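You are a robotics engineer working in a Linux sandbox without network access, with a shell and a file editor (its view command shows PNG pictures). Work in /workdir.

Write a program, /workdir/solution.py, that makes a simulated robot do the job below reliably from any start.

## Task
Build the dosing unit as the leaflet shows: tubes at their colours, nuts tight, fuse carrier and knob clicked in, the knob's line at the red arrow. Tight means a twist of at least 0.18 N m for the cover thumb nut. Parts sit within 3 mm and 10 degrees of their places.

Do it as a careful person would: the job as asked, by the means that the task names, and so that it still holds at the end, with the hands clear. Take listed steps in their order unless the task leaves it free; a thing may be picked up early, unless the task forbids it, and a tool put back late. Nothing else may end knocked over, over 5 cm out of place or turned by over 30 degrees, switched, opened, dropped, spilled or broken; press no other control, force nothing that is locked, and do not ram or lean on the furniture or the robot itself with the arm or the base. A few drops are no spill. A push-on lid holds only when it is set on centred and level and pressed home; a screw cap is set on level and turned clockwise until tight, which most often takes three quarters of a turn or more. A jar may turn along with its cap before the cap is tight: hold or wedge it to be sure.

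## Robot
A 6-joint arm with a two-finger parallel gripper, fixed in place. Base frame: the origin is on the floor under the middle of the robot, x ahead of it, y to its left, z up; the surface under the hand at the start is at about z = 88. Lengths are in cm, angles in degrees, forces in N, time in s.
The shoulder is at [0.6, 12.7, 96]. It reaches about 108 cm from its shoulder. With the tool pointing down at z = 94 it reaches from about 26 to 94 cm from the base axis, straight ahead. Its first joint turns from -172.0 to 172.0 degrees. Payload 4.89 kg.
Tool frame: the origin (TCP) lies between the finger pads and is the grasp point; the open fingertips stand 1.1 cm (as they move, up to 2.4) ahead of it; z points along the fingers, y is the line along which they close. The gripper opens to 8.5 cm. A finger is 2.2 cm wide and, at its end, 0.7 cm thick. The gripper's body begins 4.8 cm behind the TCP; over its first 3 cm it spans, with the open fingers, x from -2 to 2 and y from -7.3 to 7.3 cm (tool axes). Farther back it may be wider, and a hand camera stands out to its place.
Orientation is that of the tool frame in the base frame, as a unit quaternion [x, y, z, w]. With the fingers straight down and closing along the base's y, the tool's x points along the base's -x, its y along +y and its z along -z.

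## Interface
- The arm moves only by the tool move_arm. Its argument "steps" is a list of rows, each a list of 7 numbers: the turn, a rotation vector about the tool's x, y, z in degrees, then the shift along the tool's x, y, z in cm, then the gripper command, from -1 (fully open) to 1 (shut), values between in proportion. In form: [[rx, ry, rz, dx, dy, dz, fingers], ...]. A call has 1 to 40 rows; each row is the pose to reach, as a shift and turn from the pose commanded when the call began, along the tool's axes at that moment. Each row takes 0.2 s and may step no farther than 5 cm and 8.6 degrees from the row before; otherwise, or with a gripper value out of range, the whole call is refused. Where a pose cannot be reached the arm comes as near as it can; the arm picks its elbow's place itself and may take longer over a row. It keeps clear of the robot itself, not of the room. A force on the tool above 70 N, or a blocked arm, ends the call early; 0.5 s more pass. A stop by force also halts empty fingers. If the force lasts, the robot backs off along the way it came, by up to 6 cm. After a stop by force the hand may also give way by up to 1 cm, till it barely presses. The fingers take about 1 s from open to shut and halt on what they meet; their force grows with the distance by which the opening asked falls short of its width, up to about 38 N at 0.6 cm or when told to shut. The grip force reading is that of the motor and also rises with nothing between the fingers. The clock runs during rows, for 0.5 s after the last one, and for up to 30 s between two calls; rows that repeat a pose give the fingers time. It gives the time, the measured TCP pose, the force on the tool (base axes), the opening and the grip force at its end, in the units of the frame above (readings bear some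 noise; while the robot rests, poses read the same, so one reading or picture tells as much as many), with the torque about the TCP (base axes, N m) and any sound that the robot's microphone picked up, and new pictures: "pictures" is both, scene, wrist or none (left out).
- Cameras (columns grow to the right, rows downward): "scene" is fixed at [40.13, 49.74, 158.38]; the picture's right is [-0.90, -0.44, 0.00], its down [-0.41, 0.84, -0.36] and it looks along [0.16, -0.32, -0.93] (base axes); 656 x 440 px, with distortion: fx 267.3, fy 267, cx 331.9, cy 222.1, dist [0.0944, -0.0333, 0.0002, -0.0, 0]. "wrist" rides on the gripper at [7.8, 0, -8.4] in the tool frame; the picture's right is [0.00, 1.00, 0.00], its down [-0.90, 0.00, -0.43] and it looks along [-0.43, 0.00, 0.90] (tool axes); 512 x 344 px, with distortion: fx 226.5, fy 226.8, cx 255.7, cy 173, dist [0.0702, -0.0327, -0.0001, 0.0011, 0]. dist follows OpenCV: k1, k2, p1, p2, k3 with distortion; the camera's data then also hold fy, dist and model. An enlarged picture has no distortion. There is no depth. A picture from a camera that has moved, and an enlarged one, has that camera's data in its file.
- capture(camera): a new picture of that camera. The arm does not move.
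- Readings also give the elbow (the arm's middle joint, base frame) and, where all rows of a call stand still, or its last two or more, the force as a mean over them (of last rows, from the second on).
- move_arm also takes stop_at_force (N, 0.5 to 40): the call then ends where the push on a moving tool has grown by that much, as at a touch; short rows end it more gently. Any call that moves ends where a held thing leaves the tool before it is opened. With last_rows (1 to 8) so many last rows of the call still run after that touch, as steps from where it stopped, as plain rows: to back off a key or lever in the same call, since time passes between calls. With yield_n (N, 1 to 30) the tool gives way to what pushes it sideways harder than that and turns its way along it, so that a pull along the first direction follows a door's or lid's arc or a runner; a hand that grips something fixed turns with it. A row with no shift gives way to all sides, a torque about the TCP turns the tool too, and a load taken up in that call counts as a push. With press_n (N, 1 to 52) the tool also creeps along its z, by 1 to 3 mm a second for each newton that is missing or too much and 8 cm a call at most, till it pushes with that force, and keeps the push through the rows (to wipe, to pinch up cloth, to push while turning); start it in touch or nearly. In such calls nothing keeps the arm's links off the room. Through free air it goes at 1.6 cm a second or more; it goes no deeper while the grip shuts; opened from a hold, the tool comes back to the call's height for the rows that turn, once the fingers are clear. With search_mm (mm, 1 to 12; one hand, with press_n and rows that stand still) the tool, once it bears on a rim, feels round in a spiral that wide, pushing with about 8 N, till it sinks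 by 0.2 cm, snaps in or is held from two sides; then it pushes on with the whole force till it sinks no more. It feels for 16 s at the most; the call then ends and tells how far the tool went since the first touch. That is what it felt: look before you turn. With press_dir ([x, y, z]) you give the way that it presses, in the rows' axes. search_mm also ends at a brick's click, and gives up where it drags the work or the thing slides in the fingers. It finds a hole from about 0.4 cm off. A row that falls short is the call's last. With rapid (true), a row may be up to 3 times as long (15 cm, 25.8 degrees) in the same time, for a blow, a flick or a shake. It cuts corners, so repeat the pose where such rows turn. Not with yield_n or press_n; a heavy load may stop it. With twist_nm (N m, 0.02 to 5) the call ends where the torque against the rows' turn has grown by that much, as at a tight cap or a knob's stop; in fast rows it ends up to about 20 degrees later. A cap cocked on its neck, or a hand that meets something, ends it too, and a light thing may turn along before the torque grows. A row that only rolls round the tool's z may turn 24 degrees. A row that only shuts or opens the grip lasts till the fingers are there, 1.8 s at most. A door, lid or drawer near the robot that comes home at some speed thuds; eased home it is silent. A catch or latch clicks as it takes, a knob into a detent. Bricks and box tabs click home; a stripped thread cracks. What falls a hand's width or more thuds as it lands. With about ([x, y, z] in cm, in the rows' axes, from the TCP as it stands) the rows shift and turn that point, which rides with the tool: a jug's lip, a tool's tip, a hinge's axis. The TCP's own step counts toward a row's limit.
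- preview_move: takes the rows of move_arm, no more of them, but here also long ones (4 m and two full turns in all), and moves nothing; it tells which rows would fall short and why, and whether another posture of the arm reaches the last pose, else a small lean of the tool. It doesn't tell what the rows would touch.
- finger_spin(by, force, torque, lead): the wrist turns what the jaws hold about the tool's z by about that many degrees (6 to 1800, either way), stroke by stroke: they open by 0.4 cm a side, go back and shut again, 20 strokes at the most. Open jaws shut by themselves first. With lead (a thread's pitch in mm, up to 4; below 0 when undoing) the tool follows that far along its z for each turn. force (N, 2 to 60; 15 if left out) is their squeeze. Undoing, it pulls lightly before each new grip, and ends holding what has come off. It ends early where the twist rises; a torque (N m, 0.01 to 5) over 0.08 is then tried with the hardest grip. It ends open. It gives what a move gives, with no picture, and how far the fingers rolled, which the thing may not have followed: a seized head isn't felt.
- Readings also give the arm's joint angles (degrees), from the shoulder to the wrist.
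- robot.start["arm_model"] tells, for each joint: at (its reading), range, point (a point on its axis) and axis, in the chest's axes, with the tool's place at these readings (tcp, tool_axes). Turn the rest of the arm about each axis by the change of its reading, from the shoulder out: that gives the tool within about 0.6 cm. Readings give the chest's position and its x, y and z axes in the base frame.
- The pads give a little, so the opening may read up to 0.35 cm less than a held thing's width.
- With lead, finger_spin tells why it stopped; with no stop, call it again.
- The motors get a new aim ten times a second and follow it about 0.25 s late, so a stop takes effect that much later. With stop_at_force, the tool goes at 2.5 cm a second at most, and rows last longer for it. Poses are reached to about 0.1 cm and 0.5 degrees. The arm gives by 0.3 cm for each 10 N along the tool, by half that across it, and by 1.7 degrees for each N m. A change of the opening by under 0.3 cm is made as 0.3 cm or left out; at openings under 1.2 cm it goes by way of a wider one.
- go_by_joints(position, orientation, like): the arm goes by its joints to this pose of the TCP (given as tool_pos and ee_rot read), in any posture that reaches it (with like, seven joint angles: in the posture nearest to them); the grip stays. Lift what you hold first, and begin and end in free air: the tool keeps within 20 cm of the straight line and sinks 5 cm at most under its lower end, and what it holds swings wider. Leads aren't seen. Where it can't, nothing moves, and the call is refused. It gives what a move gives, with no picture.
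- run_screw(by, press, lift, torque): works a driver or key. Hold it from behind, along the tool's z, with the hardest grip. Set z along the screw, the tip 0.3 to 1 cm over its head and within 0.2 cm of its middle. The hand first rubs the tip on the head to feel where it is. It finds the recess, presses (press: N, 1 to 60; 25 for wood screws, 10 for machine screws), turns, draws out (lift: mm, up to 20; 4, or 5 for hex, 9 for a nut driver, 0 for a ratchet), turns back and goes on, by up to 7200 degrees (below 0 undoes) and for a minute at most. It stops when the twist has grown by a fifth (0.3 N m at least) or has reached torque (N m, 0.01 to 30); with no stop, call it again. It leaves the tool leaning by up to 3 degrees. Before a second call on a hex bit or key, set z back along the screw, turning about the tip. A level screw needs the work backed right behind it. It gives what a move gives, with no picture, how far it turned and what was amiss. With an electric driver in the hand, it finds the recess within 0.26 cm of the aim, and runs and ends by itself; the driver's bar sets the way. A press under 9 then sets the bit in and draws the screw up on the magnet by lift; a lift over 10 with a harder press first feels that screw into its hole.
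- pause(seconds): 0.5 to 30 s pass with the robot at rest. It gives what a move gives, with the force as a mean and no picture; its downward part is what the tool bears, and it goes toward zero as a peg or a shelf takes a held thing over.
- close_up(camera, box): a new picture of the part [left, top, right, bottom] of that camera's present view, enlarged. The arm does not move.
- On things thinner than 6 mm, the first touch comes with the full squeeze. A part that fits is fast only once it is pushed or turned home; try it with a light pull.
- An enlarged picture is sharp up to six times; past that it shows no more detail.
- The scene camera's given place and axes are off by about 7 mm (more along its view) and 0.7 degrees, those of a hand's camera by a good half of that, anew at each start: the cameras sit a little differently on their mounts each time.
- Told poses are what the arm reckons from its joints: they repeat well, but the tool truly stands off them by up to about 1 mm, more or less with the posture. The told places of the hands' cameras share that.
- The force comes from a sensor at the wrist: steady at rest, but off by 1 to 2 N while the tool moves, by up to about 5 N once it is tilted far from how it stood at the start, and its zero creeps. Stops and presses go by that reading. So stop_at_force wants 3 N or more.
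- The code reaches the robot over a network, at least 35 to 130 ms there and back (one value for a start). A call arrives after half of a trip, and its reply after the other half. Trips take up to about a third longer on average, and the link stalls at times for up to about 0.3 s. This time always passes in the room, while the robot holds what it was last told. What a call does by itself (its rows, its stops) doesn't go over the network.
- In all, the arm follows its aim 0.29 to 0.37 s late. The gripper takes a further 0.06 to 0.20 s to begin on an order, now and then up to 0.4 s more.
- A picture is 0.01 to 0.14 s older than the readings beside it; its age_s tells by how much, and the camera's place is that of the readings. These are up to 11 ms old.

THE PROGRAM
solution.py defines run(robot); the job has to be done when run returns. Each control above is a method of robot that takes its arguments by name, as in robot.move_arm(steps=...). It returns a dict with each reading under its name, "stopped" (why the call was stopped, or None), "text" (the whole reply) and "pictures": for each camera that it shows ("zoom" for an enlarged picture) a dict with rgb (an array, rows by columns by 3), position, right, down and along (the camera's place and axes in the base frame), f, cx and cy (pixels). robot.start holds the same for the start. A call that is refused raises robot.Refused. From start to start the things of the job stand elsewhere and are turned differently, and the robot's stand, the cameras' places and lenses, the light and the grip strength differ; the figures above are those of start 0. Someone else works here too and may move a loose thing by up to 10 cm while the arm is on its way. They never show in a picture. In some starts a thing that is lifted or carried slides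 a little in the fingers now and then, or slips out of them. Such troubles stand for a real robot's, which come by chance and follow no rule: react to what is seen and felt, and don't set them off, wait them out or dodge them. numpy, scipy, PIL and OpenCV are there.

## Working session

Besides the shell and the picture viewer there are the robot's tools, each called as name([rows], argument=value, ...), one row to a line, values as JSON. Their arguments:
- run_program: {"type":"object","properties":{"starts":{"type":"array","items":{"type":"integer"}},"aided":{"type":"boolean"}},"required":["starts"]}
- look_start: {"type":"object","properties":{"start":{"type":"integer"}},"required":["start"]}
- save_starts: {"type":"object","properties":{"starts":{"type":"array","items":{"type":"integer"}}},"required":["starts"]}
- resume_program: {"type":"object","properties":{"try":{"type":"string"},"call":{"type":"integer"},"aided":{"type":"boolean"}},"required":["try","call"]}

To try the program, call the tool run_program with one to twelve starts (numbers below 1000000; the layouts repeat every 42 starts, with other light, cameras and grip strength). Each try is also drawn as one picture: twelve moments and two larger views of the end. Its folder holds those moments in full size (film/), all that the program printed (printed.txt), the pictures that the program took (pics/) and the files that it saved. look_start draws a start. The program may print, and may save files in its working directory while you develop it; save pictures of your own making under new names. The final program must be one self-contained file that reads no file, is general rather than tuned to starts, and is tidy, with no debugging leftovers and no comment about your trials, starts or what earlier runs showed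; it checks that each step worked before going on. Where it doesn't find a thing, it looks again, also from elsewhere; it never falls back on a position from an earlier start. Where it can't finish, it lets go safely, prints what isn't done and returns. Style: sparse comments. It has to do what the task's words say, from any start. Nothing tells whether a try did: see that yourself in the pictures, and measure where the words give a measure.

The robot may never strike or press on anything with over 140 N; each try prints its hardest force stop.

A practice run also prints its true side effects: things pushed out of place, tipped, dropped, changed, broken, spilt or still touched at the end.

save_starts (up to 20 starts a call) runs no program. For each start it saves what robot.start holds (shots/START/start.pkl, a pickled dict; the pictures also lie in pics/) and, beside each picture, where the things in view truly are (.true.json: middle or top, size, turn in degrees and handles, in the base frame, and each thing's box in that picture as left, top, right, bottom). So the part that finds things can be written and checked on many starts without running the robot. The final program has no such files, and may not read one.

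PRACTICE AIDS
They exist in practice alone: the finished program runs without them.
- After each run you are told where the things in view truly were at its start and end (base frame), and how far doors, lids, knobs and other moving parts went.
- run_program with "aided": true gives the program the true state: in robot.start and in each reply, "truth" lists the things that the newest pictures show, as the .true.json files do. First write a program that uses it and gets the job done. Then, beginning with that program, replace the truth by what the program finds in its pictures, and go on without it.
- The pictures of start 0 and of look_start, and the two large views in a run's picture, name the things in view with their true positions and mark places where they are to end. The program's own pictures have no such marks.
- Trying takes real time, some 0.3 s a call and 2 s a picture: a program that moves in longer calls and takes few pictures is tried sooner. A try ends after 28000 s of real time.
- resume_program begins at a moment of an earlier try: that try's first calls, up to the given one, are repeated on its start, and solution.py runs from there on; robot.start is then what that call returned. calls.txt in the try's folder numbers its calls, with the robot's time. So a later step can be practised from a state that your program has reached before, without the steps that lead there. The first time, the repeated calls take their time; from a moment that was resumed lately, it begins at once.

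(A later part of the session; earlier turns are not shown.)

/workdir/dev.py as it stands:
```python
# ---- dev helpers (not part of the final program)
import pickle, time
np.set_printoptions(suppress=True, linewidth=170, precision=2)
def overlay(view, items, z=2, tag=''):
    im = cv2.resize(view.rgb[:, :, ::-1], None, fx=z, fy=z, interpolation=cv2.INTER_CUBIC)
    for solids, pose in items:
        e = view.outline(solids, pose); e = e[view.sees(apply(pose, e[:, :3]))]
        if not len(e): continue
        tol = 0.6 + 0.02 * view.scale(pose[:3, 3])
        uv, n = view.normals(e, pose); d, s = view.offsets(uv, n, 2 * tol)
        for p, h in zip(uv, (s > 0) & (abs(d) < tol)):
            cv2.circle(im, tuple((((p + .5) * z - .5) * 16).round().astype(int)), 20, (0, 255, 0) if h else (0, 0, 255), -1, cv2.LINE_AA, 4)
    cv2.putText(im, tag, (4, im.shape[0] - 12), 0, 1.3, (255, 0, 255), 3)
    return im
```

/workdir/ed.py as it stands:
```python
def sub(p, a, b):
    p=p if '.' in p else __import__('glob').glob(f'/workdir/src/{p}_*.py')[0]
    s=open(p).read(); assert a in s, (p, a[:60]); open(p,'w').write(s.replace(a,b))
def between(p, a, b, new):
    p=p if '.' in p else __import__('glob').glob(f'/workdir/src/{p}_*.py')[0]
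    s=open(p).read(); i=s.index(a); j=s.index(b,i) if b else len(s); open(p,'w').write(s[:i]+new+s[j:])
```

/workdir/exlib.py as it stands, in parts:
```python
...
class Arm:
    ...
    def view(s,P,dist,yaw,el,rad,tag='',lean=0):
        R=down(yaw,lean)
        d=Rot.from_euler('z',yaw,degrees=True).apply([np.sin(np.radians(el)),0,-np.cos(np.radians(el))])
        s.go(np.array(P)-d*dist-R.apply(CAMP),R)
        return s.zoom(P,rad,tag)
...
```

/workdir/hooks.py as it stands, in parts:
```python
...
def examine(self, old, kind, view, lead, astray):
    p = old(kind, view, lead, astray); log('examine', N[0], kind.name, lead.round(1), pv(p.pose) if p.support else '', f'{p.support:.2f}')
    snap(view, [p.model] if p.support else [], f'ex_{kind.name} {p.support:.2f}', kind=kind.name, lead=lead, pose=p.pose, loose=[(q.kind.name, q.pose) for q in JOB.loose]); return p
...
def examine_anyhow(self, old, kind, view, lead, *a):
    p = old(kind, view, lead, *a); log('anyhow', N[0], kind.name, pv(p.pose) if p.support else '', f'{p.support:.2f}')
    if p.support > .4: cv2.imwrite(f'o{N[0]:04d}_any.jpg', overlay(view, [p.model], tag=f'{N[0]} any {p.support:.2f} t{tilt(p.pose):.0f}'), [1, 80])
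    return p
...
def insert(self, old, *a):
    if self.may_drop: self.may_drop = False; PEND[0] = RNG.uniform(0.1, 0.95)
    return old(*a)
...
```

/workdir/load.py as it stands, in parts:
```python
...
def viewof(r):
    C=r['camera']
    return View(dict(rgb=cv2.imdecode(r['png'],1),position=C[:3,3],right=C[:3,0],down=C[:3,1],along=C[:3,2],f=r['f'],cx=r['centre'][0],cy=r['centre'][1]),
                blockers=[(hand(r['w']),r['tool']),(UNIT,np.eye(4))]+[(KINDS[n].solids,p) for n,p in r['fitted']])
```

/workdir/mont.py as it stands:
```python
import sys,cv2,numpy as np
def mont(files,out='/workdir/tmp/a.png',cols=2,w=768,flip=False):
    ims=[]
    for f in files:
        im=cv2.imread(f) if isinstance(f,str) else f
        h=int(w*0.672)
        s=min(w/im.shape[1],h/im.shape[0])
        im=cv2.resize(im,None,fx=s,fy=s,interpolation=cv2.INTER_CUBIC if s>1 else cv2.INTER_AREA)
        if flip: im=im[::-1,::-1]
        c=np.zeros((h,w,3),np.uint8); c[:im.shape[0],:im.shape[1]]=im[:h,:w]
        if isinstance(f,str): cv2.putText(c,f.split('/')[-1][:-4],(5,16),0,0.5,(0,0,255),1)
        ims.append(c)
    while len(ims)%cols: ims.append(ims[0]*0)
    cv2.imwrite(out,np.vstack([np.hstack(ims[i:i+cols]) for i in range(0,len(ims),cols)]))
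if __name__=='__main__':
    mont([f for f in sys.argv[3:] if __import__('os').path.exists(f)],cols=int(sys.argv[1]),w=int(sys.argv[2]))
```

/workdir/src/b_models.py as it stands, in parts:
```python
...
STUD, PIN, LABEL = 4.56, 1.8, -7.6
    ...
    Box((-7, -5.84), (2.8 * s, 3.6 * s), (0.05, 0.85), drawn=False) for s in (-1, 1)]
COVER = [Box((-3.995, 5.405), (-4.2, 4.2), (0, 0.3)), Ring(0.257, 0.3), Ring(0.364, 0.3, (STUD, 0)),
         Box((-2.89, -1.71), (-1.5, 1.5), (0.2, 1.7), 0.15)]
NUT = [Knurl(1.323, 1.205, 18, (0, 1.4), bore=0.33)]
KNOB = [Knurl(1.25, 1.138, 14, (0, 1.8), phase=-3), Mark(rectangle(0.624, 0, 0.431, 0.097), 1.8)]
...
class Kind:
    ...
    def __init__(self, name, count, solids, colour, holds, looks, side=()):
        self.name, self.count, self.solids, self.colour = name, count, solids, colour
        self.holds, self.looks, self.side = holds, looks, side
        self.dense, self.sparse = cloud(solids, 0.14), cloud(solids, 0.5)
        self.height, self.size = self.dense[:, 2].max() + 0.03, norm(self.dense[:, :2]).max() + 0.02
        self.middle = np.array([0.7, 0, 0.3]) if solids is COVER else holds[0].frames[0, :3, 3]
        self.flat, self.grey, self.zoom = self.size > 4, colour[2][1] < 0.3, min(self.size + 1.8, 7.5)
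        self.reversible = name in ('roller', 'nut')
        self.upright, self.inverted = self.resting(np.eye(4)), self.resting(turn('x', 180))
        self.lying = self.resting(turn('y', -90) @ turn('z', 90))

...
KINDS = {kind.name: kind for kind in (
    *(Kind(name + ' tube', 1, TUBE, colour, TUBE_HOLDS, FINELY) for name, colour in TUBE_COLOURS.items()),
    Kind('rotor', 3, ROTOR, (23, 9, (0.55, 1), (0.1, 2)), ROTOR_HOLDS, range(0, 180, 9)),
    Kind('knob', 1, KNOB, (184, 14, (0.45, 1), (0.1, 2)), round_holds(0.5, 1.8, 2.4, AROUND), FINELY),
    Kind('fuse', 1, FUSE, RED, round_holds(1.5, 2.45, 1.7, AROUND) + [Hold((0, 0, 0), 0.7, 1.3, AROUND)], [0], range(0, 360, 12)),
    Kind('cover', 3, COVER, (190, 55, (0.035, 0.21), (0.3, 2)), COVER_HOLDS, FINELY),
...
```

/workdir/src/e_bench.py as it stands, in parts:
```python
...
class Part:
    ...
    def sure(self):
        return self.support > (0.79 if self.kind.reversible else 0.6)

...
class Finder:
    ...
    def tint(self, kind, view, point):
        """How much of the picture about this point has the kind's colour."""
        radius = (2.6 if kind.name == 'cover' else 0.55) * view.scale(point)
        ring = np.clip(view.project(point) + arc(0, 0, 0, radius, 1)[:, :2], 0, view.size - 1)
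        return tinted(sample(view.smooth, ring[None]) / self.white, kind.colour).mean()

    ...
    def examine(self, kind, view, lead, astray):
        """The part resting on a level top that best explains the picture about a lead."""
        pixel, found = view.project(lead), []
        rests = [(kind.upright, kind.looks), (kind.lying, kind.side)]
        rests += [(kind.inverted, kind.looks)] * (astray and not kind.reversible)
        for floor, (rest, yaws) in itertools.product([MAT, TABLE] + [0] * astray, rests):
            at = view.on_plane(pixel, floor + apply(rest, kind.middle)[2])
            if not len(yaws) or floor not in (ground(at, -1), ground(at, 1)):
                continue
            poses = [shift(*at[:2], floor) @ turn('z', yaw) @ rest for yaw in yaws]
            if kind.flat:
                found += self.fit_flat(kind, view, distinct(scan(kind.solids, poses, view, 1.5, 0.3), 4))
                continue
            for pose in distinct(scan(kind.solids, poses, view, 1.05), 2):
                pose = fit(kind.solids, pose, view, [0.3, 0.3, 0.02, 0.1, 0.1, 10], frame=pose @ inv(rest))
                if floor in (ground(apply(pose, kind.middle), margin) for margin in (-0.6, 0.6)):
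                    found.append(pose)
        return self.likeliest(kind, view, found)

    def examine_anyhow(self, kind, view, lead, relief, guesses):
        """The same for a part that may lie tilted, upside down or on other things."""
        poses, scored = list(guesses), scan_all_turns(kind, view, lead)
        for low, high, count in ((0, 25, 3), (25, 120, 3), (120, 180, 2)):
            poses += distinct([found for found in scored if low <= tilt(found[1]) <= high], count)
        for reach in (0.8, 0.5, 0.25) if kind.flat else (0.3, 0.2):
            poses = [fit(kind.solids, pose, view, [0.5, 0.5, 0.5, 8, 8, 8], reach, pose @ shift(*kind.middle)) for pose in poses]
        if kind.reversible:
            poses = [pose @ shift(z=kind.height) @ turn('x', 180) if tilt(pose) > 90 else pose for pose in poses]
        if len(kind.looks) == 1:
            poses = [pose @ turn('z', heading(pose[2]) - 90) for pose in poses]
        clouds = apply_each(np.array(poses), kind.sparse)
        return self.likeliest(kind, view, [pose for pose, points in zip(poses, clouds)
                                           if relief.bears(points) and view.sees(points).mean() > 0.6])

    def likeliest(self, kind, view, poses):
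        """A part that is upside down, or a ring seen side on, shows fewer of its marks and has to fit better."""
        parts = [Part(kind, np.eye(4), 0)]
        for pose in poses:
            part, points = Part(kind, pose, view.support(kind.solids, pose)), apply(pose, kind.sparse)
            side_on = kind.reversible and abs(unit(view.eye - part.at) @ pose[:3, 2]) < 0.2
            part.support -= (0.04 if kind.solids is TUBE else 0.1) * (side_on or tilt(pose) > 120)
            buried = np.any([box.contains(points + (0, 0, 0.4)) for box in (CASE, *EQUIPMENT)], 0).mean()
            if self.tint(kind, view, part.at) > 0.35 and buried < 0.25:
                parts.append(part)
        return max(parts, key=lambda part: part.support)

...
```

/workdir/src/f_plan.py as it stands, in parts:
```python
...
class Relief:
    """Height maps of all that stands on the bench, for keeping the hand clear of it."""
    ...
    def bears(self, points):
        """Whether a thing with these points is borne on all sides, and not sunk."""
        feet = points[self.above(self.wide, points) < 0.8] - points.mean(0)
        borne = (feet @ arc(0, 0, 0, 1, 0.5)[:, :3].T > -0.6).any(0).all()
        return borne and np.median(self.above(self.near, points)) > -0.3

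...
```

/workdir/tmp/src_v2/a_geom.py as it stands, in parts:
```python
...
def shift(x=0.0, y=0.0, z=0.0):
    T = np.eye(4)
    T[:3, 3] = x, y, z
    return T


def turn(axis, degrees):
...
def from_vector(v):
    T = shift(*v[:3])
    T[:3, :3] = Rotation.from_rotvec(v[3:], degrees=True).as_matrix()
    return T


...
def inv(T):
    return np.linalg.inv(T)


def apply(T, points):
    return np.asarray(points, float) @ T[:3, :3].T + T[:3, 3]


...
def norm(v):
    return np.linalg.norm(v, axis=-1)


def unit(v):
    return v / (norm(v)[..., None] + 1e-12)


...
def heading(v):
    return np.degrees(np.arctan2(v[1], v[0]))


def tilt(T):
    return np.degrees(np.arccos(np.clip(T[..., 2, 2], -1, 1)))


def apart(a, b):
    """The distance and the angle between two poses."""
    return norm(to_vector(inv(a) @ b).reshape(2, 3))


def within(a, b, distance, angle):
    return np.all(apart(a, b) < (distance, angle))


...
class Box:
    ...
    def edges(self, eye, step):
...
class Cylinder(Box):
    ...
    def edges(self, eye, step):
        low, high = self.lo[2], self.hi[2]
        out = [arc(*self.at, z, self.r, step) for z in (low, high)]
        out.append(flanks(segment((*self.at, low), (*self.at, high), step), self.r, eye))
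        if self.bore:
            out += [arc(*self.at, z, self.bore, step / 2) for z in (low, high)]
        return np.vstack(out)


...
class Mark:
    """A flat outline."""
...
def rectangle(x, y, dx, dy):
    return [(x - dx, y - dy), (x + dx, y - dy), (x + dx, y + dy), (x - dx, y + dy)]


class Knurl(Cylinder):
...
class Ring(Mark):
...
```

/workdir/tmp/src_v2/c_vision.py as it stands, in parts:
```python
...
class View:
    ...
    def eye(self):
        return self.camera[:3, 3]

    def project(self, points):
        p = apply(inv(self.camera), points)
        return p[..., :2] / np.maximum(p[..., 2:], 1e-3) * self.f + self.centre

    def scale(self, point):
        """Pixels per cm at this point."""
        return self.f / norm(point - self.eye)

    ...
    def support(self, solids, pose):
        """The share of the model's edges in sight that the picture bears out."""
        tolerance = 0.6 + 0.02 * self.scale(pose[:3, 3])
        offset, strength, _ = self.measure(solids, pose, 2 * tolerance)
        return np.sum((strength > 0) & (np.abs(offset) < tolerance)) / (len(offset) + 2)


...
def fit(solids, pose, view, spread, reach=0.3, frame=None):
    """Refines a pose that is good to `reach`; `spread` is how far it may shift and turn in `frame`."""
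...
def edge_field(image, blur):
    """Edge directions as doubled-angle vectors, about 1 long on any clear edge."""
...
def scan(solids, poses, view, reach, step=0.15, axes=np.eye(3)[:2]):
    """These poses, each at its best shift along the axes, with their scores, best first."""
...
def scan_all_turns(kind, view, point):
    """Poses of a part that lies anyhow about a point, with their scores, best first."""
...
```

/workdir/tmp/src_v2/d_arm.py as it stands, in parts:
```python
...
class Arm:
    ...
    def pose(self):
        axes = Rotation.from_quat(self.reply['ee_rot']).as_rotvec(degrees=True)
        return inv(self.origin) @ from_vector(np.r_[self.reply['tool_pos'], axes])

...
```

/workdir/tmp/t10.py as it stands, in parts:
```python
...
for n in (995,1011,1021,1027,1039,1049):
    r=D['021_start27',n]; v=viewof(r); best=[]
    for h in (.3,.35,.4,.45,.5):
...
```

```bash
cd /workdir && export OMP_NUM_THREADS=1 OPENBLAS_NUM_THREADS=1; cat > tmp/e1.py <<'EOF'
from ed import *
sub('b','''COVER = [Box((-3.995, 5.405), (-4.2, 4.2), (0, 0.3)), Ring(0.257, 0.3), Ring(0.364, 0.3, (STUD, 0)),
         Box((-2.89, -1.71), (-1.5, 1.5), (0.2, 1.7), 0.15)]
NUT = [Knurl(1.323, 1.205, 18, (0, 1.4), bore=0.33)]''','''COVER = [Box((-3.995, 5.405), (-4.2, 4.2), (0, 0.3)), Box((-2.89, -1.71), (-1.5, 1.5), (0.2, 1.7), 0.15),
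         Mark(rectangle(-2.3, 0, 0.42, 1.38), 0), *(Ring(r, z, (x, 0)) for r, x in ((0.257, 0), (0.364, STUD)) for z in (0, 0.3))]
NUT = [Knurl(1.323, 1.205, 18, (0.35, 1.4), bore=0.33), Cylinder(0.68, (0, 0.35)), Ring(0.35, 0)]''')
sub('b',"        self.reversible = name in ('roller', 'nut')\n","""        self.plain, centre = self.grey and not self.flat, shift(*(solids[0].lo + solids[0].hi) / 2)
        self.twins = [np.eye(4)] + [centre @ turn(axis, 180) @ inv(centre) for axis in 'xyz']
""")
sub('a','''        low, high = self.lo[2], self.hi[2]
        near = high if eye[2] > (low + high) / 2 else low
''','''        low, high = self.lo[2], self.hi[2]
        if abs(eye[2] - (low + high) / 2) < 0.25 * norm(eye):
            return super().edges(eye, step)
        near = high if eye[2] > high else low
''')
sub('e',"0.79 if self.kind.reversible else 0.6","0.79 if self.kind.plain else 0.6")
sub('e',"""        rests = [(kind.upright, kind.looks), (kind.lying, kind.side)]
        rests += [(kind.inverted, kind.looks)] * (astray and not kind.reversible)
""","""        rests = [(kind.upright, kind.looks), (kind.lying, kind.side)] + [(kind.inverted, kind.looks)] * astray
""")
sub('e',"""        if kind.reversible:
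            poses = [pose @ shift(z=kind.height) @ turn('x', 180) if tilt(pose) > 90 else pose for pose in poses]
""","")
sub('e',"""        for pose in poses:
            part, points = Part(""","""        for pose in (pose @ twin for pose in poses for twin in kind.twins):
            part, points = Part(""")
sub('e',"side_on = kind.reversible and abs(unit(view.eye - part.at) @ pose[:3, 2]) < 0.2","side_on = kind.plain and abs(unit(view.eye - part.at) @ pose[:3, 2]) < 0.25")
EOF
python3 -c "import sys; sys.path.insert(0,'.'); exec(open('tmp/e1.py').read())"; cat > tmp/t11.py <<'EOF'
exec(open('/workdir/load.py').read())
D=pickle.load(open('tmp/cases.pkl','rb')); ims=[]
def pv(T): return f'{T[:3,3].round(1)} y{heading(T[:,0]):.0f} t{tilt(T):.0f}'
def ctx(r):
    k=KINDS[r['kind']]
    parts=[Part(KINDS[n],p) for n,p in r['fitted']]+[Part(KINDS[n],p) for n,p in r['loose'] if n!=k.name and n not in('roller',)]
    return k,viewof(r),Finder(r['white']),Relief(parts,np.zeros(3),[])
if __name__=='__main__':
  for (run,n),r in D.items():
    if r['kind']!=sys.argv[1] or (sys.argv[2:] and str(n) not in sys.argv[2:]): continue
    k,v,F,rel=ctx(r); t=time.time()
    a=F.examine(k,v,r['lead'],True); t1=time.time(); b=F.examine_anyhow(k,v,r['lead'],rel,[])
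    print(run[4:],n,f'{a.support:.2f}',pv(a.pose),'|',f'{b.support:.2f}',pv(b.pose),f'{t1-t:.0f}+{time.time()-t1:.0f}s')
    p=b if b.support>a.support+.08 else a
    ims.append(overlay(v,[p.model],tag=f'{n} {p.support:.2f} t{tilt(p.pose):.0f}'))
  mont(ims,cols=3,w=500,out=f'tmp/{sys.argv[1]}.png')
EOF
(python3 tmp/t11.py nut > tmp/o1.txt 2>&1 & python3 tmp/t11.py cover > tmp/o2.txt 2>&1; wait); cat tmp/o1.txt tmp/o2.txt
```

```text
start27 995 0.81 [  5.2 -28.1  -3.4] y7 t180 | 0.81 [  5.2 -28.1  -3.5] y127 t179 0+2s
start27 1003 0.13 [ -2.5 -16.1   0. ] y-10 t0 | 0.00 [0. 0. 0.] y0 t0 0+2s
start27 1011 0.77 [  5.2 -28.1  -3.4] y7 t180 | 0.75 [  5.2 -28.1  -3.5] y-153 t180 0+2s
start27 1021 0.74 [  5.2 -28.   -3.4] y7 t180 | 0.71 [  5.2 -28.1  -3.5] y-53 t180 0+2s
start27 1027 0.79 [  5.2 -28.1  -3.4] y7 t180 | 0.80 [  5.2 -28.1  -3.5] y107 t180 0+2s
start27 1039 0.82 [  5.2 -28.1  -3.4] y7 t180 | 0.83 [  5.2 -28.1  -3.4] y7 t180 0+2s
start27 1049 0.70 [  5.2 -28.1  -3.4] y-173 t180 | 0.73 [  5.3 -28.1  -3.5] y-173 t180 0+2s
start27 1053 0.16 [ 16.7 -43.9  -6. ] y9 t0 | 0.09 [ 18.  -43.8  -4.3] y-20 t137 0+1s
start27 1055 0.91 [  9.8 -22.8  -4.8] y-3 t0 | 0.91 [  9.8 -22.8  -4.8] y177 t0 0+2s
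start12 423 0.83 [  5.7 -21.8  -3.4] y-6 t180 | 0.83 [  5.7 -21.8  -3.4] y114 t179 0+2s
start12 424 0.00 [0. 0. 0.] y0 t0 | 0.00 [0. 0. 0.] y0 t0 0+2s
start12 425 0.00 [0. 0. 0.] y0 t0 | 0.00 [0. 0. 0.] y0 t0 0+2s
start12 426 0.14 [-3.9 -3.3  0. ] y-1 t0 | 0.18 [-2.9 -4.3  2.7] y-28 t22 0+2s
start12 443 0.20 [ 20.6 -10.2  -6. ] y-8 t0 | 0.42 [ 18.7 -10.7  -3.4] y170 t59 0+2s
start12 462 0.18 [ -3.2 -15.7   0. ] y5 t0 | 0.00 [0. 0. 0.] y0 t0 0+1s
start12 465 0.00 [0. 0. 0.] y0 t0 | 0.21 [ 18.  -58.5   0. ] y-45 t143 0+2s
start12 511 0.09 [ 16.3 -43.8  -6. ] y-7 t0 | 0.13 [ 16.9 -43.8  -5.3] y164 t54 0+1s
start27 343 0.46 [ -6.4 -24.9  -3.5] y108 t0 | 0.86 [ -6.5 -25.   -3.6] y108 t18 2+5s
start27 396 0.85 [ -8.5 -25.7  -4.9] y109 t1 | 0.85 [ -8.5 -25.7  -4.9] y109 t0 2+5s
start27 408 0.33 [ -7.9 -22.5  -3.9] y-0 t7 | 0.36 [ -7.6 -22.3  -3.3] y-88 t21 2+5s
start27 409 0.17 [14.8 20.4 -3.4] y0 t1 | 0.19 [13.9 20.9 -4.9] y13 t14 2+3s
start27 410 0.35 [  0.1 -13.9   1.9] y-163 t1 | 0.47 [ -0.1 -18.   -0.9] y-65 t47 2+3s
start27 419 0.40 [  0.1 -10.9   0.9] y-88 t12 | 0.21 [  0.3 -10.5   1.8] y91 t177 2+4s
start21 373 0.60 [-23.1   4.2  -4.6] y90 t169 | 0.61 [-23.1   4.2  -4.6] y90 t169 2+5s
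start21 375 0.64 [-12.6 -40.7  -5. ] y-149 t10 | 0.68 [-12.6 -40.7  -5. ] y-149 t10 2+4s
start21 390 0.56 [-23.    3.9  -5. ] y90 t10 | 0.47 [-23.7   6.   -5.9] y3 t7 2+5s
start21 404 0.82 [-24.8  27.   -5.9] y-23 t1 | 0.82 [-24.8  27.   -5.9] y-23 t1 2+4s
start8 110 0.80 [ 20.  -34.5  -5.1] y104 t12 | 0.57 [ 19.8 -34.5  -5. ] y104 t11 4+4s
start8 112 0.76 [ 20.  -34.5  -5. ] y104 t12 | 0.76 [ 20.  -34.5  -5. ] y104 t12 4+4s
start12 348 0.85 [-18.2 -13.4  -5.9] y-75 t1 | 0.85 [-18.2 -13.4  -5.9] y-75 t1 2+5s
```

```bash
cd /workdir && export OMP_NUM_THREADS=1 OPENBLAS_NUM_THREADS=1; cat > tmp/t12.py <<'EOF'
exec(open('/workdir/tmp/t11.py').read().split("if __name__")[0])
C={410:[(97,79),(345,2),(421,264),(209,305)],419:[(38,50),(272,-28),(329,236),(136,272)]}
for n,c in C.items():
    r=D['021_start27',n]; k,v,F,rel=ctx(r)
    K=np.array([[v.f,0,v.centre[0]],[0,v.f,v.centre[1]],[0,0,1]])
    ok,rv,tv=cv2.solvePnP(np.array([(-4,-4.2,.3),(-4,4.2,.3),(5.4,4.2,.3),(5.4,-4.2,.3)]),np.array(c)*512/560.,K,None,flags=cv2.SOLVEPNP_IPPE)
    P=v.camera@from_vector(np.r_[tv[:,0],np.degrees(rv[:,0])])
    for re in (.5,.25): P=fit(k.solids,P,v,[.5,.5,.5,8,8,8],re)
    p=Part(k,P); print(n,pv(P),v.support(k.solids,P),'lead',r['lead'],'at',p.at,'scale',norm(r['lead']-v.eye)/norm(p.at-v.eye),'off',norm(v.project(p.at)-v.project(r['lead']))/v.scale(r['lead']),'bears',rel.bears(apply(P,k.sparse)),'tint',F.tint(k,v,p.at))
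    S=scan_all_turns(k,v,r['lead'])
    print([(i,round(s,2),apart(q,P).round(1)) for i,(s,q) in enumerate(S) if within(q,P,2.5,25)][:4],[round(s,2) for s,q in S[:8]],len(S))
    print('scan true',scan(k.solids,[P],v,.3,.3)[0][0])
    ims.append(overlay(v,[p.model])); f=edge_field(v.smooth,.15*v.scale(p.at)); ims.append(cv2.cvtColor(np.uint8(norm(f)*255),cv2.COLOR_GRAY2BGR)); f=edge_field(v.smooth,1.); ims.append(cv2.cvtColor(np.uint8(norm(f)*255),cv2.COLOR_GRAY2BGR))
mont(ims,cols=3,w=560)
EOF
python3 tmp/t12.py | sed 's/np.float..//g'
```

```text
410 [ -2.  -14.5   3.4] y88 t159 0.2721518987341772 lead [  0.56 -14.27   0.3 ] at [ -1.93 -13.86   2.98] scale 1.1851019352967609 off 1.2154564527619565 bears True tint 0.8523489932885906
[(191, (0.15), array([ 0.9, 23.9])), (193, (0.14), array([ 0.8, 24.1])), (194, (0.14), array([ 2.1, 18. ]))] [(0.26), (0.24), (0.24), (0.24), (0.24), (0.24), (0.23), (0.23)] 196
scan true 0.2031347781328428
419 [ -3.8 -15.9   3. ] y88 t153 0.11743772241992882 lead [ -1.2  -12.17   2.3 ] at [ -3.64 -15.28   2.51] scale 1.057011706892461 off 3.981421813454496 bears True tint 0.7568922305764411
[] [(0.39), (0.37), (0.37), (0.34), (0.34), (0.33), (0.33), (0.33)] 196
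scan true -0.003345571960580825
```

View /workdir/tmp/a.png

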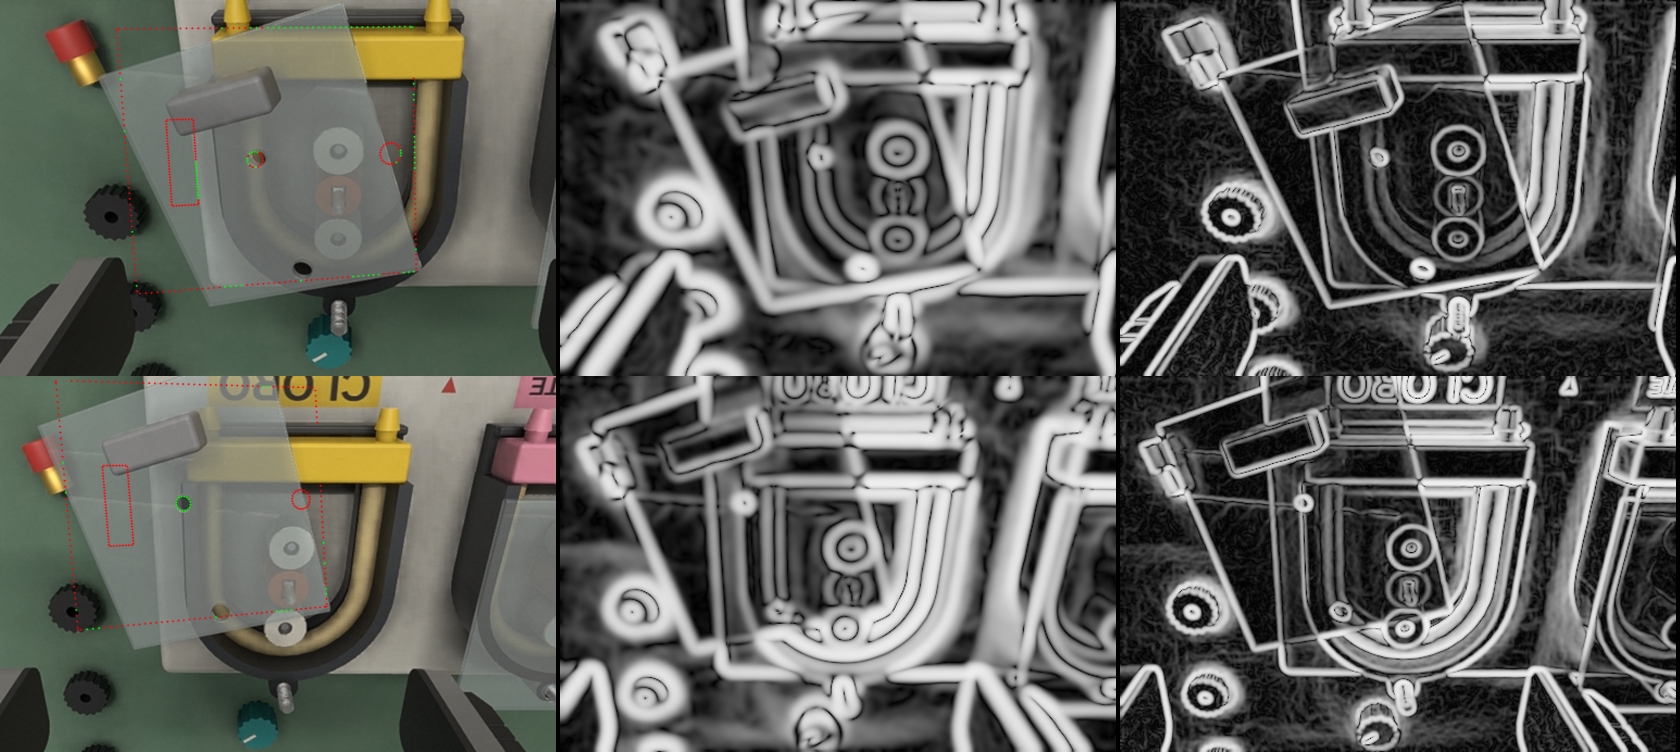

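```bash
cd /workdir && wc -l src/*.py dev.py hooks.py build.py && cat src/a_geom.py src/b_models.py
```

```text
  253 src/a_geom.py
  134 src/b_models.py
  234 src/c_vision.py
  106 src/d_arm.py
  134 src/e_bench.py
  213 src/f_plan.py
  413 src/g_job.py
   14 dev.py
  140 hooks.py
    3 build.py
 1644 total
"""Builds the dosing unit. Lengths are in cm, poses are 4x4 matrices."""
import collections
import contextlib
import functools
import itertools

import cv2
import numpy as np
from scipy import ndimage, sparse
from scipy.optimize import linprog
from scipy.spatial.transform import Rotation

# ---------------------------------------------------------------- geometry


def shift(x=0.0, y=0.0, z=0.0):
    T = np.eye(4)
    T[:3, 3] = x, y, z
    return T


def turn(axis, degrees):
    T = np.eye(4)
    i, j = {'x': (1, 2), 'y': (2, 0), 'z': (0, 1)}[axis]
    T[i, i] = T[j, j] = np.cos(np.radians(degrees))
    T[j, i] = np.sin(np.radians(degrees))
    T[i, j] = -T[j, i]
    return T


def from_vector(v):
    T = shift(*v[:3])
    T[:3, :3] = Rotation.from_rotvec(v[3:], degrees=True).as_matrix()
    return T


def to_vector(T):
    return np.r_[T[:3, 3], Rotation.from_matrix(T[:3, :3]).as_rotvec(degrees=True)]


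def inv(T):
    return np.linalg.inv(T)


def apply(T, points):
    return np.asarray(points, float) @ T[:3, :3].T + T[:3, 3]


def apply_each(poses, points):
    return points @ np.swapaxes(poses[..., :3, :3], -1, -2) + poses[..., None, :3, 3]


def norm(v):
    return np.linalg.norm(v, axis=-1)


def unit(v):
    return v / (norm(v)[..., None] + 1e-12)


def wrap(degrees, period=360):
    return (degrees + period / 2) % period - period / 2


def heading(v):
    return np.degrees(np.arctan2(v[1], v[0]))


def tilt(T):
    return np.degrees(np.arccos(np.clip(T[..., 2, 2], -1, 1)))


def apart(a, b):
    """The distance and the angle between two poses."""
    return norm(to_vector(inv(a) @ b).reshape(2, 3))


def within(a, b, distance, angle):
    return np.all(apart(a, b) < (distance, angle))


def grid(*axes):
    return np.stack(np.meshgrid(*axes, indexing='ij'), -1).reshape(-1, len(axes))


def span(reach, step):
    return np.arange(-round(reach / step), round(reach / step) + 1) * step


# ---------------------------------------------------------------- solids and their edges


def segment(a, b, step):
    """Edge samples are rows of a point and its tangent."""
    a, b = np.array(a, float), np.array(b, float)
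    n = max(1, round(norm(b - a) / step))
    t = (np.arange(n)[:, None] + 0.5) / n
    return np.c_[a + t * (b - a), np.tile(unit(b - a), (n, 1))]


def arc(x, y, z, r, step, half_angle=np.pi):
    n = max(10, round(2 * half_angle * r / step))
    a = ((np.arange(n) + 0.5) / n * 2 - 1) * half_angle
    return np.c_[x + r * np.cos(a), y + r * np.sin(a), z + 0 * a, -np.sin(a), np.cos(a), 0 * a]


def loop(corners, z, step):
    corners = np.c_[corners, np.full(len(corners), z)]
    return np.vstack([segment(a, b, step) for a, b in zip(corners, np.roll(corners, -1, 0))])


def bend(y, z, r, front, step):
    legs = [segment((front, y + s * r, z), (0, y + s * r, z), step) for s in (-1, 1)]
    return np.vstack(legs + [arc(0, y, z, r, step, np.pi / 2)])


def flanks(path, r, eye):
    """The two outlines of a round bar along a path."""
    side = r * unit(np.cross(path[:, 3:], eye - path[:, :3]))
    return np.vstack([np.c_[path[:, :3] + s * side, s * path[:, 3:]] for s in (-1, 1)])


class Box:
    def __init__(self, x, y, z, fillet=0.0, drawn=True):
        self.lo, self.hi = np.sort(np.array([x, y, z], float)).T
        self.fillet, self.drawn = fillet, drawn

    def holds(self, points):
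        return np.ones(points.shape[:-1], bool)

    def contains(self, points):
        return ((points > self.lo) & (points < self.hi)).all(-1) & self.holds(points)

    def cloud(self, step):
        points = grid(*(np.linspace(a + 0.03, b - 0.03, int((b - a) / step) + 2) for a, b in zip(self.lo, self.hi)))
        return points[self.holds(points)]

    def edges(self, eye, step):
        ends, out = np.array([self.lo + self.fillet, self.hi - self.fillet]), []
        for k, i, j in itertools.product(range(3), (0, 1), (0, 1)):
            a, b = (ends[np.roll([e, i, j], k), range(3)] for e in (0, 1))
            outward = np.roll([0, 2 * i - 1, 2 * j - 1], k)
            normal = unit(outward)
            if np.sum(outward * (eye - a) > 0) == 1:
                normal = unit(np.cross(b - a, eye - a))
                normal *= np.sign(normal @ outward)
            out.append(segment(a + self.fillet * normal, b + self.fillet * normal, step))
        return np.vstack(out)


class Cylinder(Box):
    def __init__(self, r, z, at=(0, 0), bore=0.0, drawn=True):
        super().__init__((at[0] - r, at[0] + r), (at[1] - r, at[1] + r), z, drawn=drawn)
        self.at, self.r, self.bore = np.array(at, float), r, bore

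    def holds(self, points):
        d = norm(points[..., :2] - self.at)
        return (d < self.r - 0.02) & (d > self.bore + 0.02)

    def edges(self, eye, step):
        low, high = self.lo[2], self.hi[2]
        out = [arc(*self.at, z, self.r, step) for z in (low, high)]
        out.append(flanks(segment((*self.at, low), (*self.at, high), step), self.r, eye))
        if self.bore:
            out += [arc(*self.at, z, self.bore, step / 2) for z in (low, high)]
        return np.vstack(out)


class Wall(Box):
    """A U-shaped wall, open towards -x."""

    def __init__(self, y, radii, front, z):
        super().__init__((front, radii[1]), (y - radii[1], y + radii[1]), z)
        self.y, self.radii = y, radii

    def holds(self, points):
        d = np.hypot(np.maximum(points[..., 0], 0), points[..., 1] - self.y)
        return (d > self.radii[0] + 0.01) & (d < self.radii[1] - 0.01)

    def edges(self, eye, step):
        return np.vstack([bend(self.y, z, r, self.lo[0], step) for r in self.radii for z in (self.lo[2], self.hi[2])])


class Mark:
    """A flat outline."""
    drawn = True

    def __init__(self, corners, z):
        self.corners, self.z = np.array(corners, float), z

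    def edges(self, eye, step):
        return loop(self.corners, self.z, step / 2)


def rectangle(x, y, dx, dy):
    return [(x - dx, y - dy), (x + dx, y - dy), (x + dx, y + dy), (x - dx, y + dy)]


class Knurl(Cylinder):
    def __init__(self, r, root, teeth, z, bore=0.0, phase=0.0):
        super().__init__(r, z, bore=bore)
        a = np.radians(phase + (np.arange(teeth)[:, None] + [-0.37, -0.143, 0.143, 0.37]).ravel() * 360 / teeth)
        self.corners = np.tile([root, r, r, root], teeth)[:, None] * np.c_[np.cos(a), np.sin(a)]

    def edges(self, eye, step):
        low, high = self.lo[2], self.hi[2]
        if abs(eye[2] - (low + high) / 2) < 0.25 * norm(eye):
            return super().edges(eye, step)
        near = high if eye[2] > high else low
        out = [loop(self.corners, near, step), flanks(segment((0, 0, low), (0, 0, high), step), self.r, eye)]
        return np.vstack(out + [arc(0, 0, near, self.bore, step / 3)] * bool(self.bore))


class Hose(Wall):
    def __init__(self, radius, r, front, z):
        super().__init__(0, (radius - r, radius + r), front, (z - r, z + r))
        self.radius, self.r, self.z = radius, r, z

    def holds(self, points):
        d = np.hypot(np.maximum(points[..., 0], 0), points[..., 1]) - self.radius
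        return np.hypot(d, points[..., 2] - self.z) < self.r - 0.03

    def edges(self, eye, step):
        return flanks(bend(0, self.z, self.radius, self.lo[0], step), self.r, eye)


class Ring(Mark):
    def __init__(self, r, z, at=(0, 0)):
        self.r, self.z, self.at = r, z, at

    def edges(self, eye, step):
        return arc(*self.at, self.z, self.r, step / 2)


def bodies(solids):
    return [solid for solid in solids if isinstance(solid, Box)]


def cloud(solids, step):
    return np.vstack([solid.cloud(step) for solid in bodies(solids)])


def hidden(solids, points, eye):
    """Which points these solids hide from the eye."""
    solids, ray, out = bodies(solids), eye - points + 1e-9, np.zeros(len(points), bool)
    a, b = (np.array([[s.lo + 0.01 for s in solids], [s.hi - 0.01 for s in solids]])[:, :, None] - points) / ray
    near, far = np.maximum(np.minimum(a, b).max(2), 0), np.minimum(np.maximum(a, b).min(2), 1)
    crossed = (far - near) * norm(ray) > [[1.8 * s.fillet] for s in solids]
    for k in np.flatnonzero(crossed.any(1)):
        hit = crossed[k]
        t = np.linspace(near[k, hit], far[k, hit], 16)[..., None]
        out[hit] |= solids[k].holds(points[hit] + t * ray[hit]).any(0)
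    return out
# ---------------------------------------------------------------- the unit, its parts and the hand
# The unit's frame lies on its top at the middle shaft, with x towards the studs.

PUMPS = (11.8, 0.0, -11.8)
STUD, PIN, LABEL = 4.56, 1.8, -7.6
FUSE_AT, KNOB_AT = (-9.4, 5.9), (-9.4, -5.9)
MAT, TABLE = -4.8, -6.0


def pump(y):
    return [Mark(rectangle(LABEL, y, 0.8, 3.3), 0.024), Cylinder(0.89, (0, 0.06), (0, y)),
            Wall(y, (3.7, 4.2), -4.42, (0, 2.6)), Wall(y, (2.78, 3.7), -4.42, (0, 0.8)),
            Box((-6.24, -4.42), (y - 4.19, y + 4.19), (0, 0.8)), Box((-6.24, -5.98), (y - 4.19, y + 4.19), (0.8, 1.16)),
            Box((-0.4, 0.4), (y - 0.25, y + 0.25), (0.06, 1.96)), Cylinder(0.2, (2.1, 3.1), (0, y)),
            Cylinder(0.63, (0, 2.6), (STUD, y)), Cylinder(0.3, (2.6, 3.92), (STUD, y))]


CASE = Box((-11.38, 5.78), (-17.6, 17.6), (MAT, 0), drawn=False)
UNIT = [solid for y in PUMPS for solid in pump(y)] + [
    Cylinder(1.05, (0, 1.15), FUSE_AT, bore=0.687), Cylinder(0.3, (0.2, 1.37), KNOB_AT),
    Mark([(-7.93, -5.9), (-7.33, -6.19), (-7.33, -5.61)], 0.024), CASE]

ROTOR = [Cylinder(0.83, (0, 2.0)), Mark(rectangle(0, 0, 0.434, 0.284), 2.0)] + [
    solid for s in (-1, 1) for solid in (Box((0.5 * s, 2.4 * s), (-0.6, 0.6), (0, 0.35), 0.06),
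                                         Cylinder(0.25, (0.35, 1.78), (PIN * s, 0)))]
ROLLER = [Cylinder(0.9, (0.03, 1.67), bore=0.284)]
TUBE = [Hose(3.19, 0.44, -4.45, 0.44), Box((-5.84, -4.45), (-3.99, 3.99), (0, 1.65), 0.07)] + [
    Box((-7, -5.84), (2.8 * s, 3.6 * s), (0.05, 0.85), drawn=False) for s in (-1, 1)]
COVER = [Box((-3.995, 5.405), (-4.2, 4.2), (0, 0.3)), Box((-2.89, -1.71), (-1.5, 1.5), (0.2, 1.7), 0.15),
         Mark(rectangle(-2.3, 0, 0.42, 1.38), 0), *(Ring(r, z, (x, 0)) for r, x in ((0.257, 0), (0.364, STUD)) for z in (0, 0.3))]
NUT = [Knurl(1.323, 1.205, 18, (0.35, 1.4), bore=0.33), Cylinder(0.68, (0, 0.35)), Ring(0.35, 0)]
KNOB = [Knurl(1.25, 1.138, 14, (0, 1.8), phase=-3), Mark(rectangle(0.624, 0, 0.431, 0.097), 1.8)]
FUSE = [Cylinder(0.645, (0, 1.2)), Cylinder(0.845, (1.2, 2.45))]

BOARD = Box((-11.95, 19.05), (-40, 40), (TABLE, MAT))
SCALE = [((20.4, 37), (-29.3, -8.8), -5.5), ((19.6, 22), (-25.3, -23), -2), ((21, 37), (-27, -11), -0.5),
         ((22.5, 37), (-26, -12), 5)]
PRINTER = [((17.3, 36), (-58, -40.5), -5.3), ((9.4, 19), (-53.5, -45), -2.6), ((16.5, 19), (-57, -52), 1.5),
           ((18.4, 35), (-55.5, -42.7), 4.3), ((24, 28), (-52, -46), 6.6)]
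LEAFLET = [((x, 45), (-4.5, 39), top) for x, top in ((20.5, -4), (21.5, -2), (22.5, 2), (24.5, 10), (28, 25))]
STORES = [((32, 38), (-38.5, -32.5), 0), ((-4, 33), (-80, -61), 4), ((22.5, 45), (43.5, 55), 4),
          ((26, 45), (55, 80), 15), ((1, 26), (54.5, 80), 3), ((-15, 1), (55, 80), -3), ((38, 45), (-80, 80), 40)]
EQUIPMENT = [Box(x, y, (TABLE, top)) for x, y, top in SCALE + PRINTER + LEAFLET + STORES]
SHELF = Box((10.2, 99), (-99, 99), (45.5, 99))


class Hold:
    """Where the pads can bear on a part of this width: along the z of any of `frames`, over `length`."""

    def __init__(self, start, top, width, yaws, sideways=0):
        middle = shift(*start[:2], (start[2] + top) / 2)
        self.frames = np.array([middle @ turn('z', yaw) @ turn('x', sideways) for yaw in yaws])
        self.length, self.width = top - start[2], width


class Kind:
    """A sort of part.

    It is fitted with the first of its `holds`; the others serve to get it out of an awkward place. `looks` are the
    turns at which it looks different, and `side` those when it lies on its side.
    """

    def __init__(self, name, count, solids, colour, holds, looks, side=()):
        self.name, self.count, self.solids, self.colour = name, count, solids, colour
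        self.holds, self.looks, self.side = holds, looks, side
        self.dense, self.sparse = cloud(solids, 0.14), cloud(solids, 0.5)
        self.height, self.size = self.dense[:, 2].max() + 0.03, norm(self.dense[:, :2]).max() + 0.02
        self.middle = np.array([0.7, 0, 0.3]) if solids is COVER else holds[0].frames[0, :3, 3]
        self.flat, self.grey, self.zoom = self.size > 4, colour[2][1] < 0.3, min(self.size + 1.8, 7.5)
        self.plain, centre = self.grey and not self.flat, shift(*(solids[0].lo + solids[0].hi) / 2)
        self.twins = [np.eye(4)] + [centre @ turn(axis, 180) @ inv(centre) for axis in 'xyz']
        self.upright, self.inverted = self.resting(np.eye(4)), self.resting(turn('x', 180))
        self.lying = self.resting(turn('y', -90) @ turn('z', 90))

    def resting(self, turned):
        """The pose at this turn that has the part's middle over the origin and its lowest point level with it."""
        pose = turned @ shift(*-self.middle)
        return shift(z=0.03 - apply(pose, self.dense)[:, 2].min()) @ pose


def round_holds(low, height, width, yaws):
    return [Hold((0, 0, low), height, width, yaws), Hold((0, 0, height / 2 - 0.4), height / 2 + 0.4, height, (0, 90, 180, 270), 90)]


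# Colours are a hue with its tolerance, then ranges of saturation and of brightness against the unit's case.
TUBE_COLOURS = {'blue': (219, 14, (0.45, 1), (0.2, 2)), 'pink': (339, 12, (0.2, 0.6), (0.3, 2)),
                'yellow': (48, 10, (0.55, 1), (0.3, 2))}
RED = (1, 10, (0.55, 1), (0.1, 2))
AROUND, FINELY = range(0, 360, 15), np.arange(84) * 360 / 84
TUBE_HOLDS = [Hold((-5.145, 0, 0.75), 1.65, 1.4, (-90, 90)), Hold((-5.145, 0, 0.1), 1.2, 7.98, (0, 180)),
              *(Hold((-2.4, y, 0.3), 0.6, 0.85, (0, 180)) for y in (-3.19, 3.19))]
ROTOR_HOLDS = [Hold((0, 0, 0.7), 2, 1.6, (0, 180)), Hold((0, 0, 0.7), 1.8, 4.1, (-90, 90)), Hold((0, 0, 0), 0.35, 4.8, (-90, 90)),
               Hold((0, 0, 0.6), 1.4, 2, (0, 90, 180, 270), 90), *(Hold((x, 0, 0.8), 1.8, 0.5, (0, 180)) for x in (-2.2, 2.2))]
COVER_HOLDS = [Hold((-2.3, 0, 0.7), 1.7, 1.2, (-90, 90)), Hold((-2.3, 0, 0.7), 1.7, 3, (0, 180)),
               Hold((-2.6, 0, 0), 0.3, 8.4, (0, 180))]
KINDS = {kind.name: kind for kind in (
    *(Kind(name + ' tube', 1, TUBE, colour, TUBE_HOLDS, FINELY) for name, colour in TUBE_COLOURS.items()),
    Kind('rotor', 3, ROTOR, (23, 9, (0.55, 1), (0.1, 2)), ROTOR_HOLDS, range(0, 180, 9)),
    Kind('knob', 1, KNOB, (184, 14, (0.45, 1), (0.1, 2)), round_holds(0.5, 1.8, 2.4, AROUND), FINELY),
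    Kind('fuse', 1, FUSE, RED, round_holds(1.5, 2.45, 1.7, AROUND) + [Hold((0, 0, 0), 0.7, 1.3, AROUND)], [0], range(0, 360, 12)),
    Kind('cover', 3, COVER, (190, 55, (0.035, 0.21), (0.3, 2)), COVER_HOLDS, FINELY),
    Kind('nut', 3, NUT, (0, 180, (0, 0.2), (0, 0.45)), round_holds(0.4, 1.4, 2.5, range(0, 360, 20)), range(-8, 9, 4)),
    Kind('roller', 6, ROLLER, (0, 180, (0, 0.14), (0.35, 2)), round_holds(0.8, 1.67, 1.78, AROUND), [0], range(-84, 90, 12)))}


def fingertip(width):
    """How far the fingertips stand ahead of the TCP at this opening."""
    return np.sqrt(5.749 ** 2 - (width / 2 - 0.56) ** 2) - 3.33


def hand(width):
    h, t = width / 2, fingertip(width)
    sides = [(Box((-1.14, 1.14), (s * (h - 0.03), s * (h + 0.8)), (t - 3.8, t + 0.02)),
              Box((-0.75, 0.75), (s * h, s * (h + 1.7)), (t - 5, t - 0.35)),
              Box((-1.5, 1.5), (s * (h + 0.1), s * (h + 2.3)), (t - 7, t - 3.8)),
              Box((-2, 2), (s * h * 0.6, s * 7.3), (-9, t - 5.6))) for s in (-1, 1)]
    return [*sides[0], *sides[1], Box((-3.8, 3.8), (-3.8, 3.8), (-14, -7.2))]


@functools.lru_cache
def fingers(width):
    """Points of the pads, with their rounded corners, and of the linkage behind them."""
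    h, t = width / 2, fingertip(width)
    pad = [Box((-x, x), (h, h + y), (t - 3, t - z)) for x, y, z in ((1.14, 0.68, 0.1), (0.7, 1.3, 0.55))]
    linkage = [(h + 1.4, t - 3), (h + 2.6, t - 4.4), (h + 3.2, t - 4.8), (6.3 + h / 6, -6.5 - h / 2)]
    profile = np.vstack([np.linspace(a, b, n) for a, b, n in zip(linkage, linkage[1:], (4, 2, 9))])
    half = np.vstack([cloud(pad, 0.6), grid(span(0.9, 0.45), [h, h + 0.3, h + 0.6], [t])]
                     + [np.c_[x * np.where(profile[:, 1] > t - 4, 0.75, 1.45), profile] for x in span(1, 0.5)])
    return np.vstack([half, half * (1, -1, 1)])


LENS = (7.7, 0, -8.5)
BODY = cloud([Cylinder(4.2, (-22, -7.5)), Box((-1.5, 1.5), (-2, 2), (-7, -1.8)),
              Box((4, 9.2), (-1.6, 1.6), (-12, -7)), Box((-6.3, -4), (-2, 2), (-14, -9))], 1.8)
```

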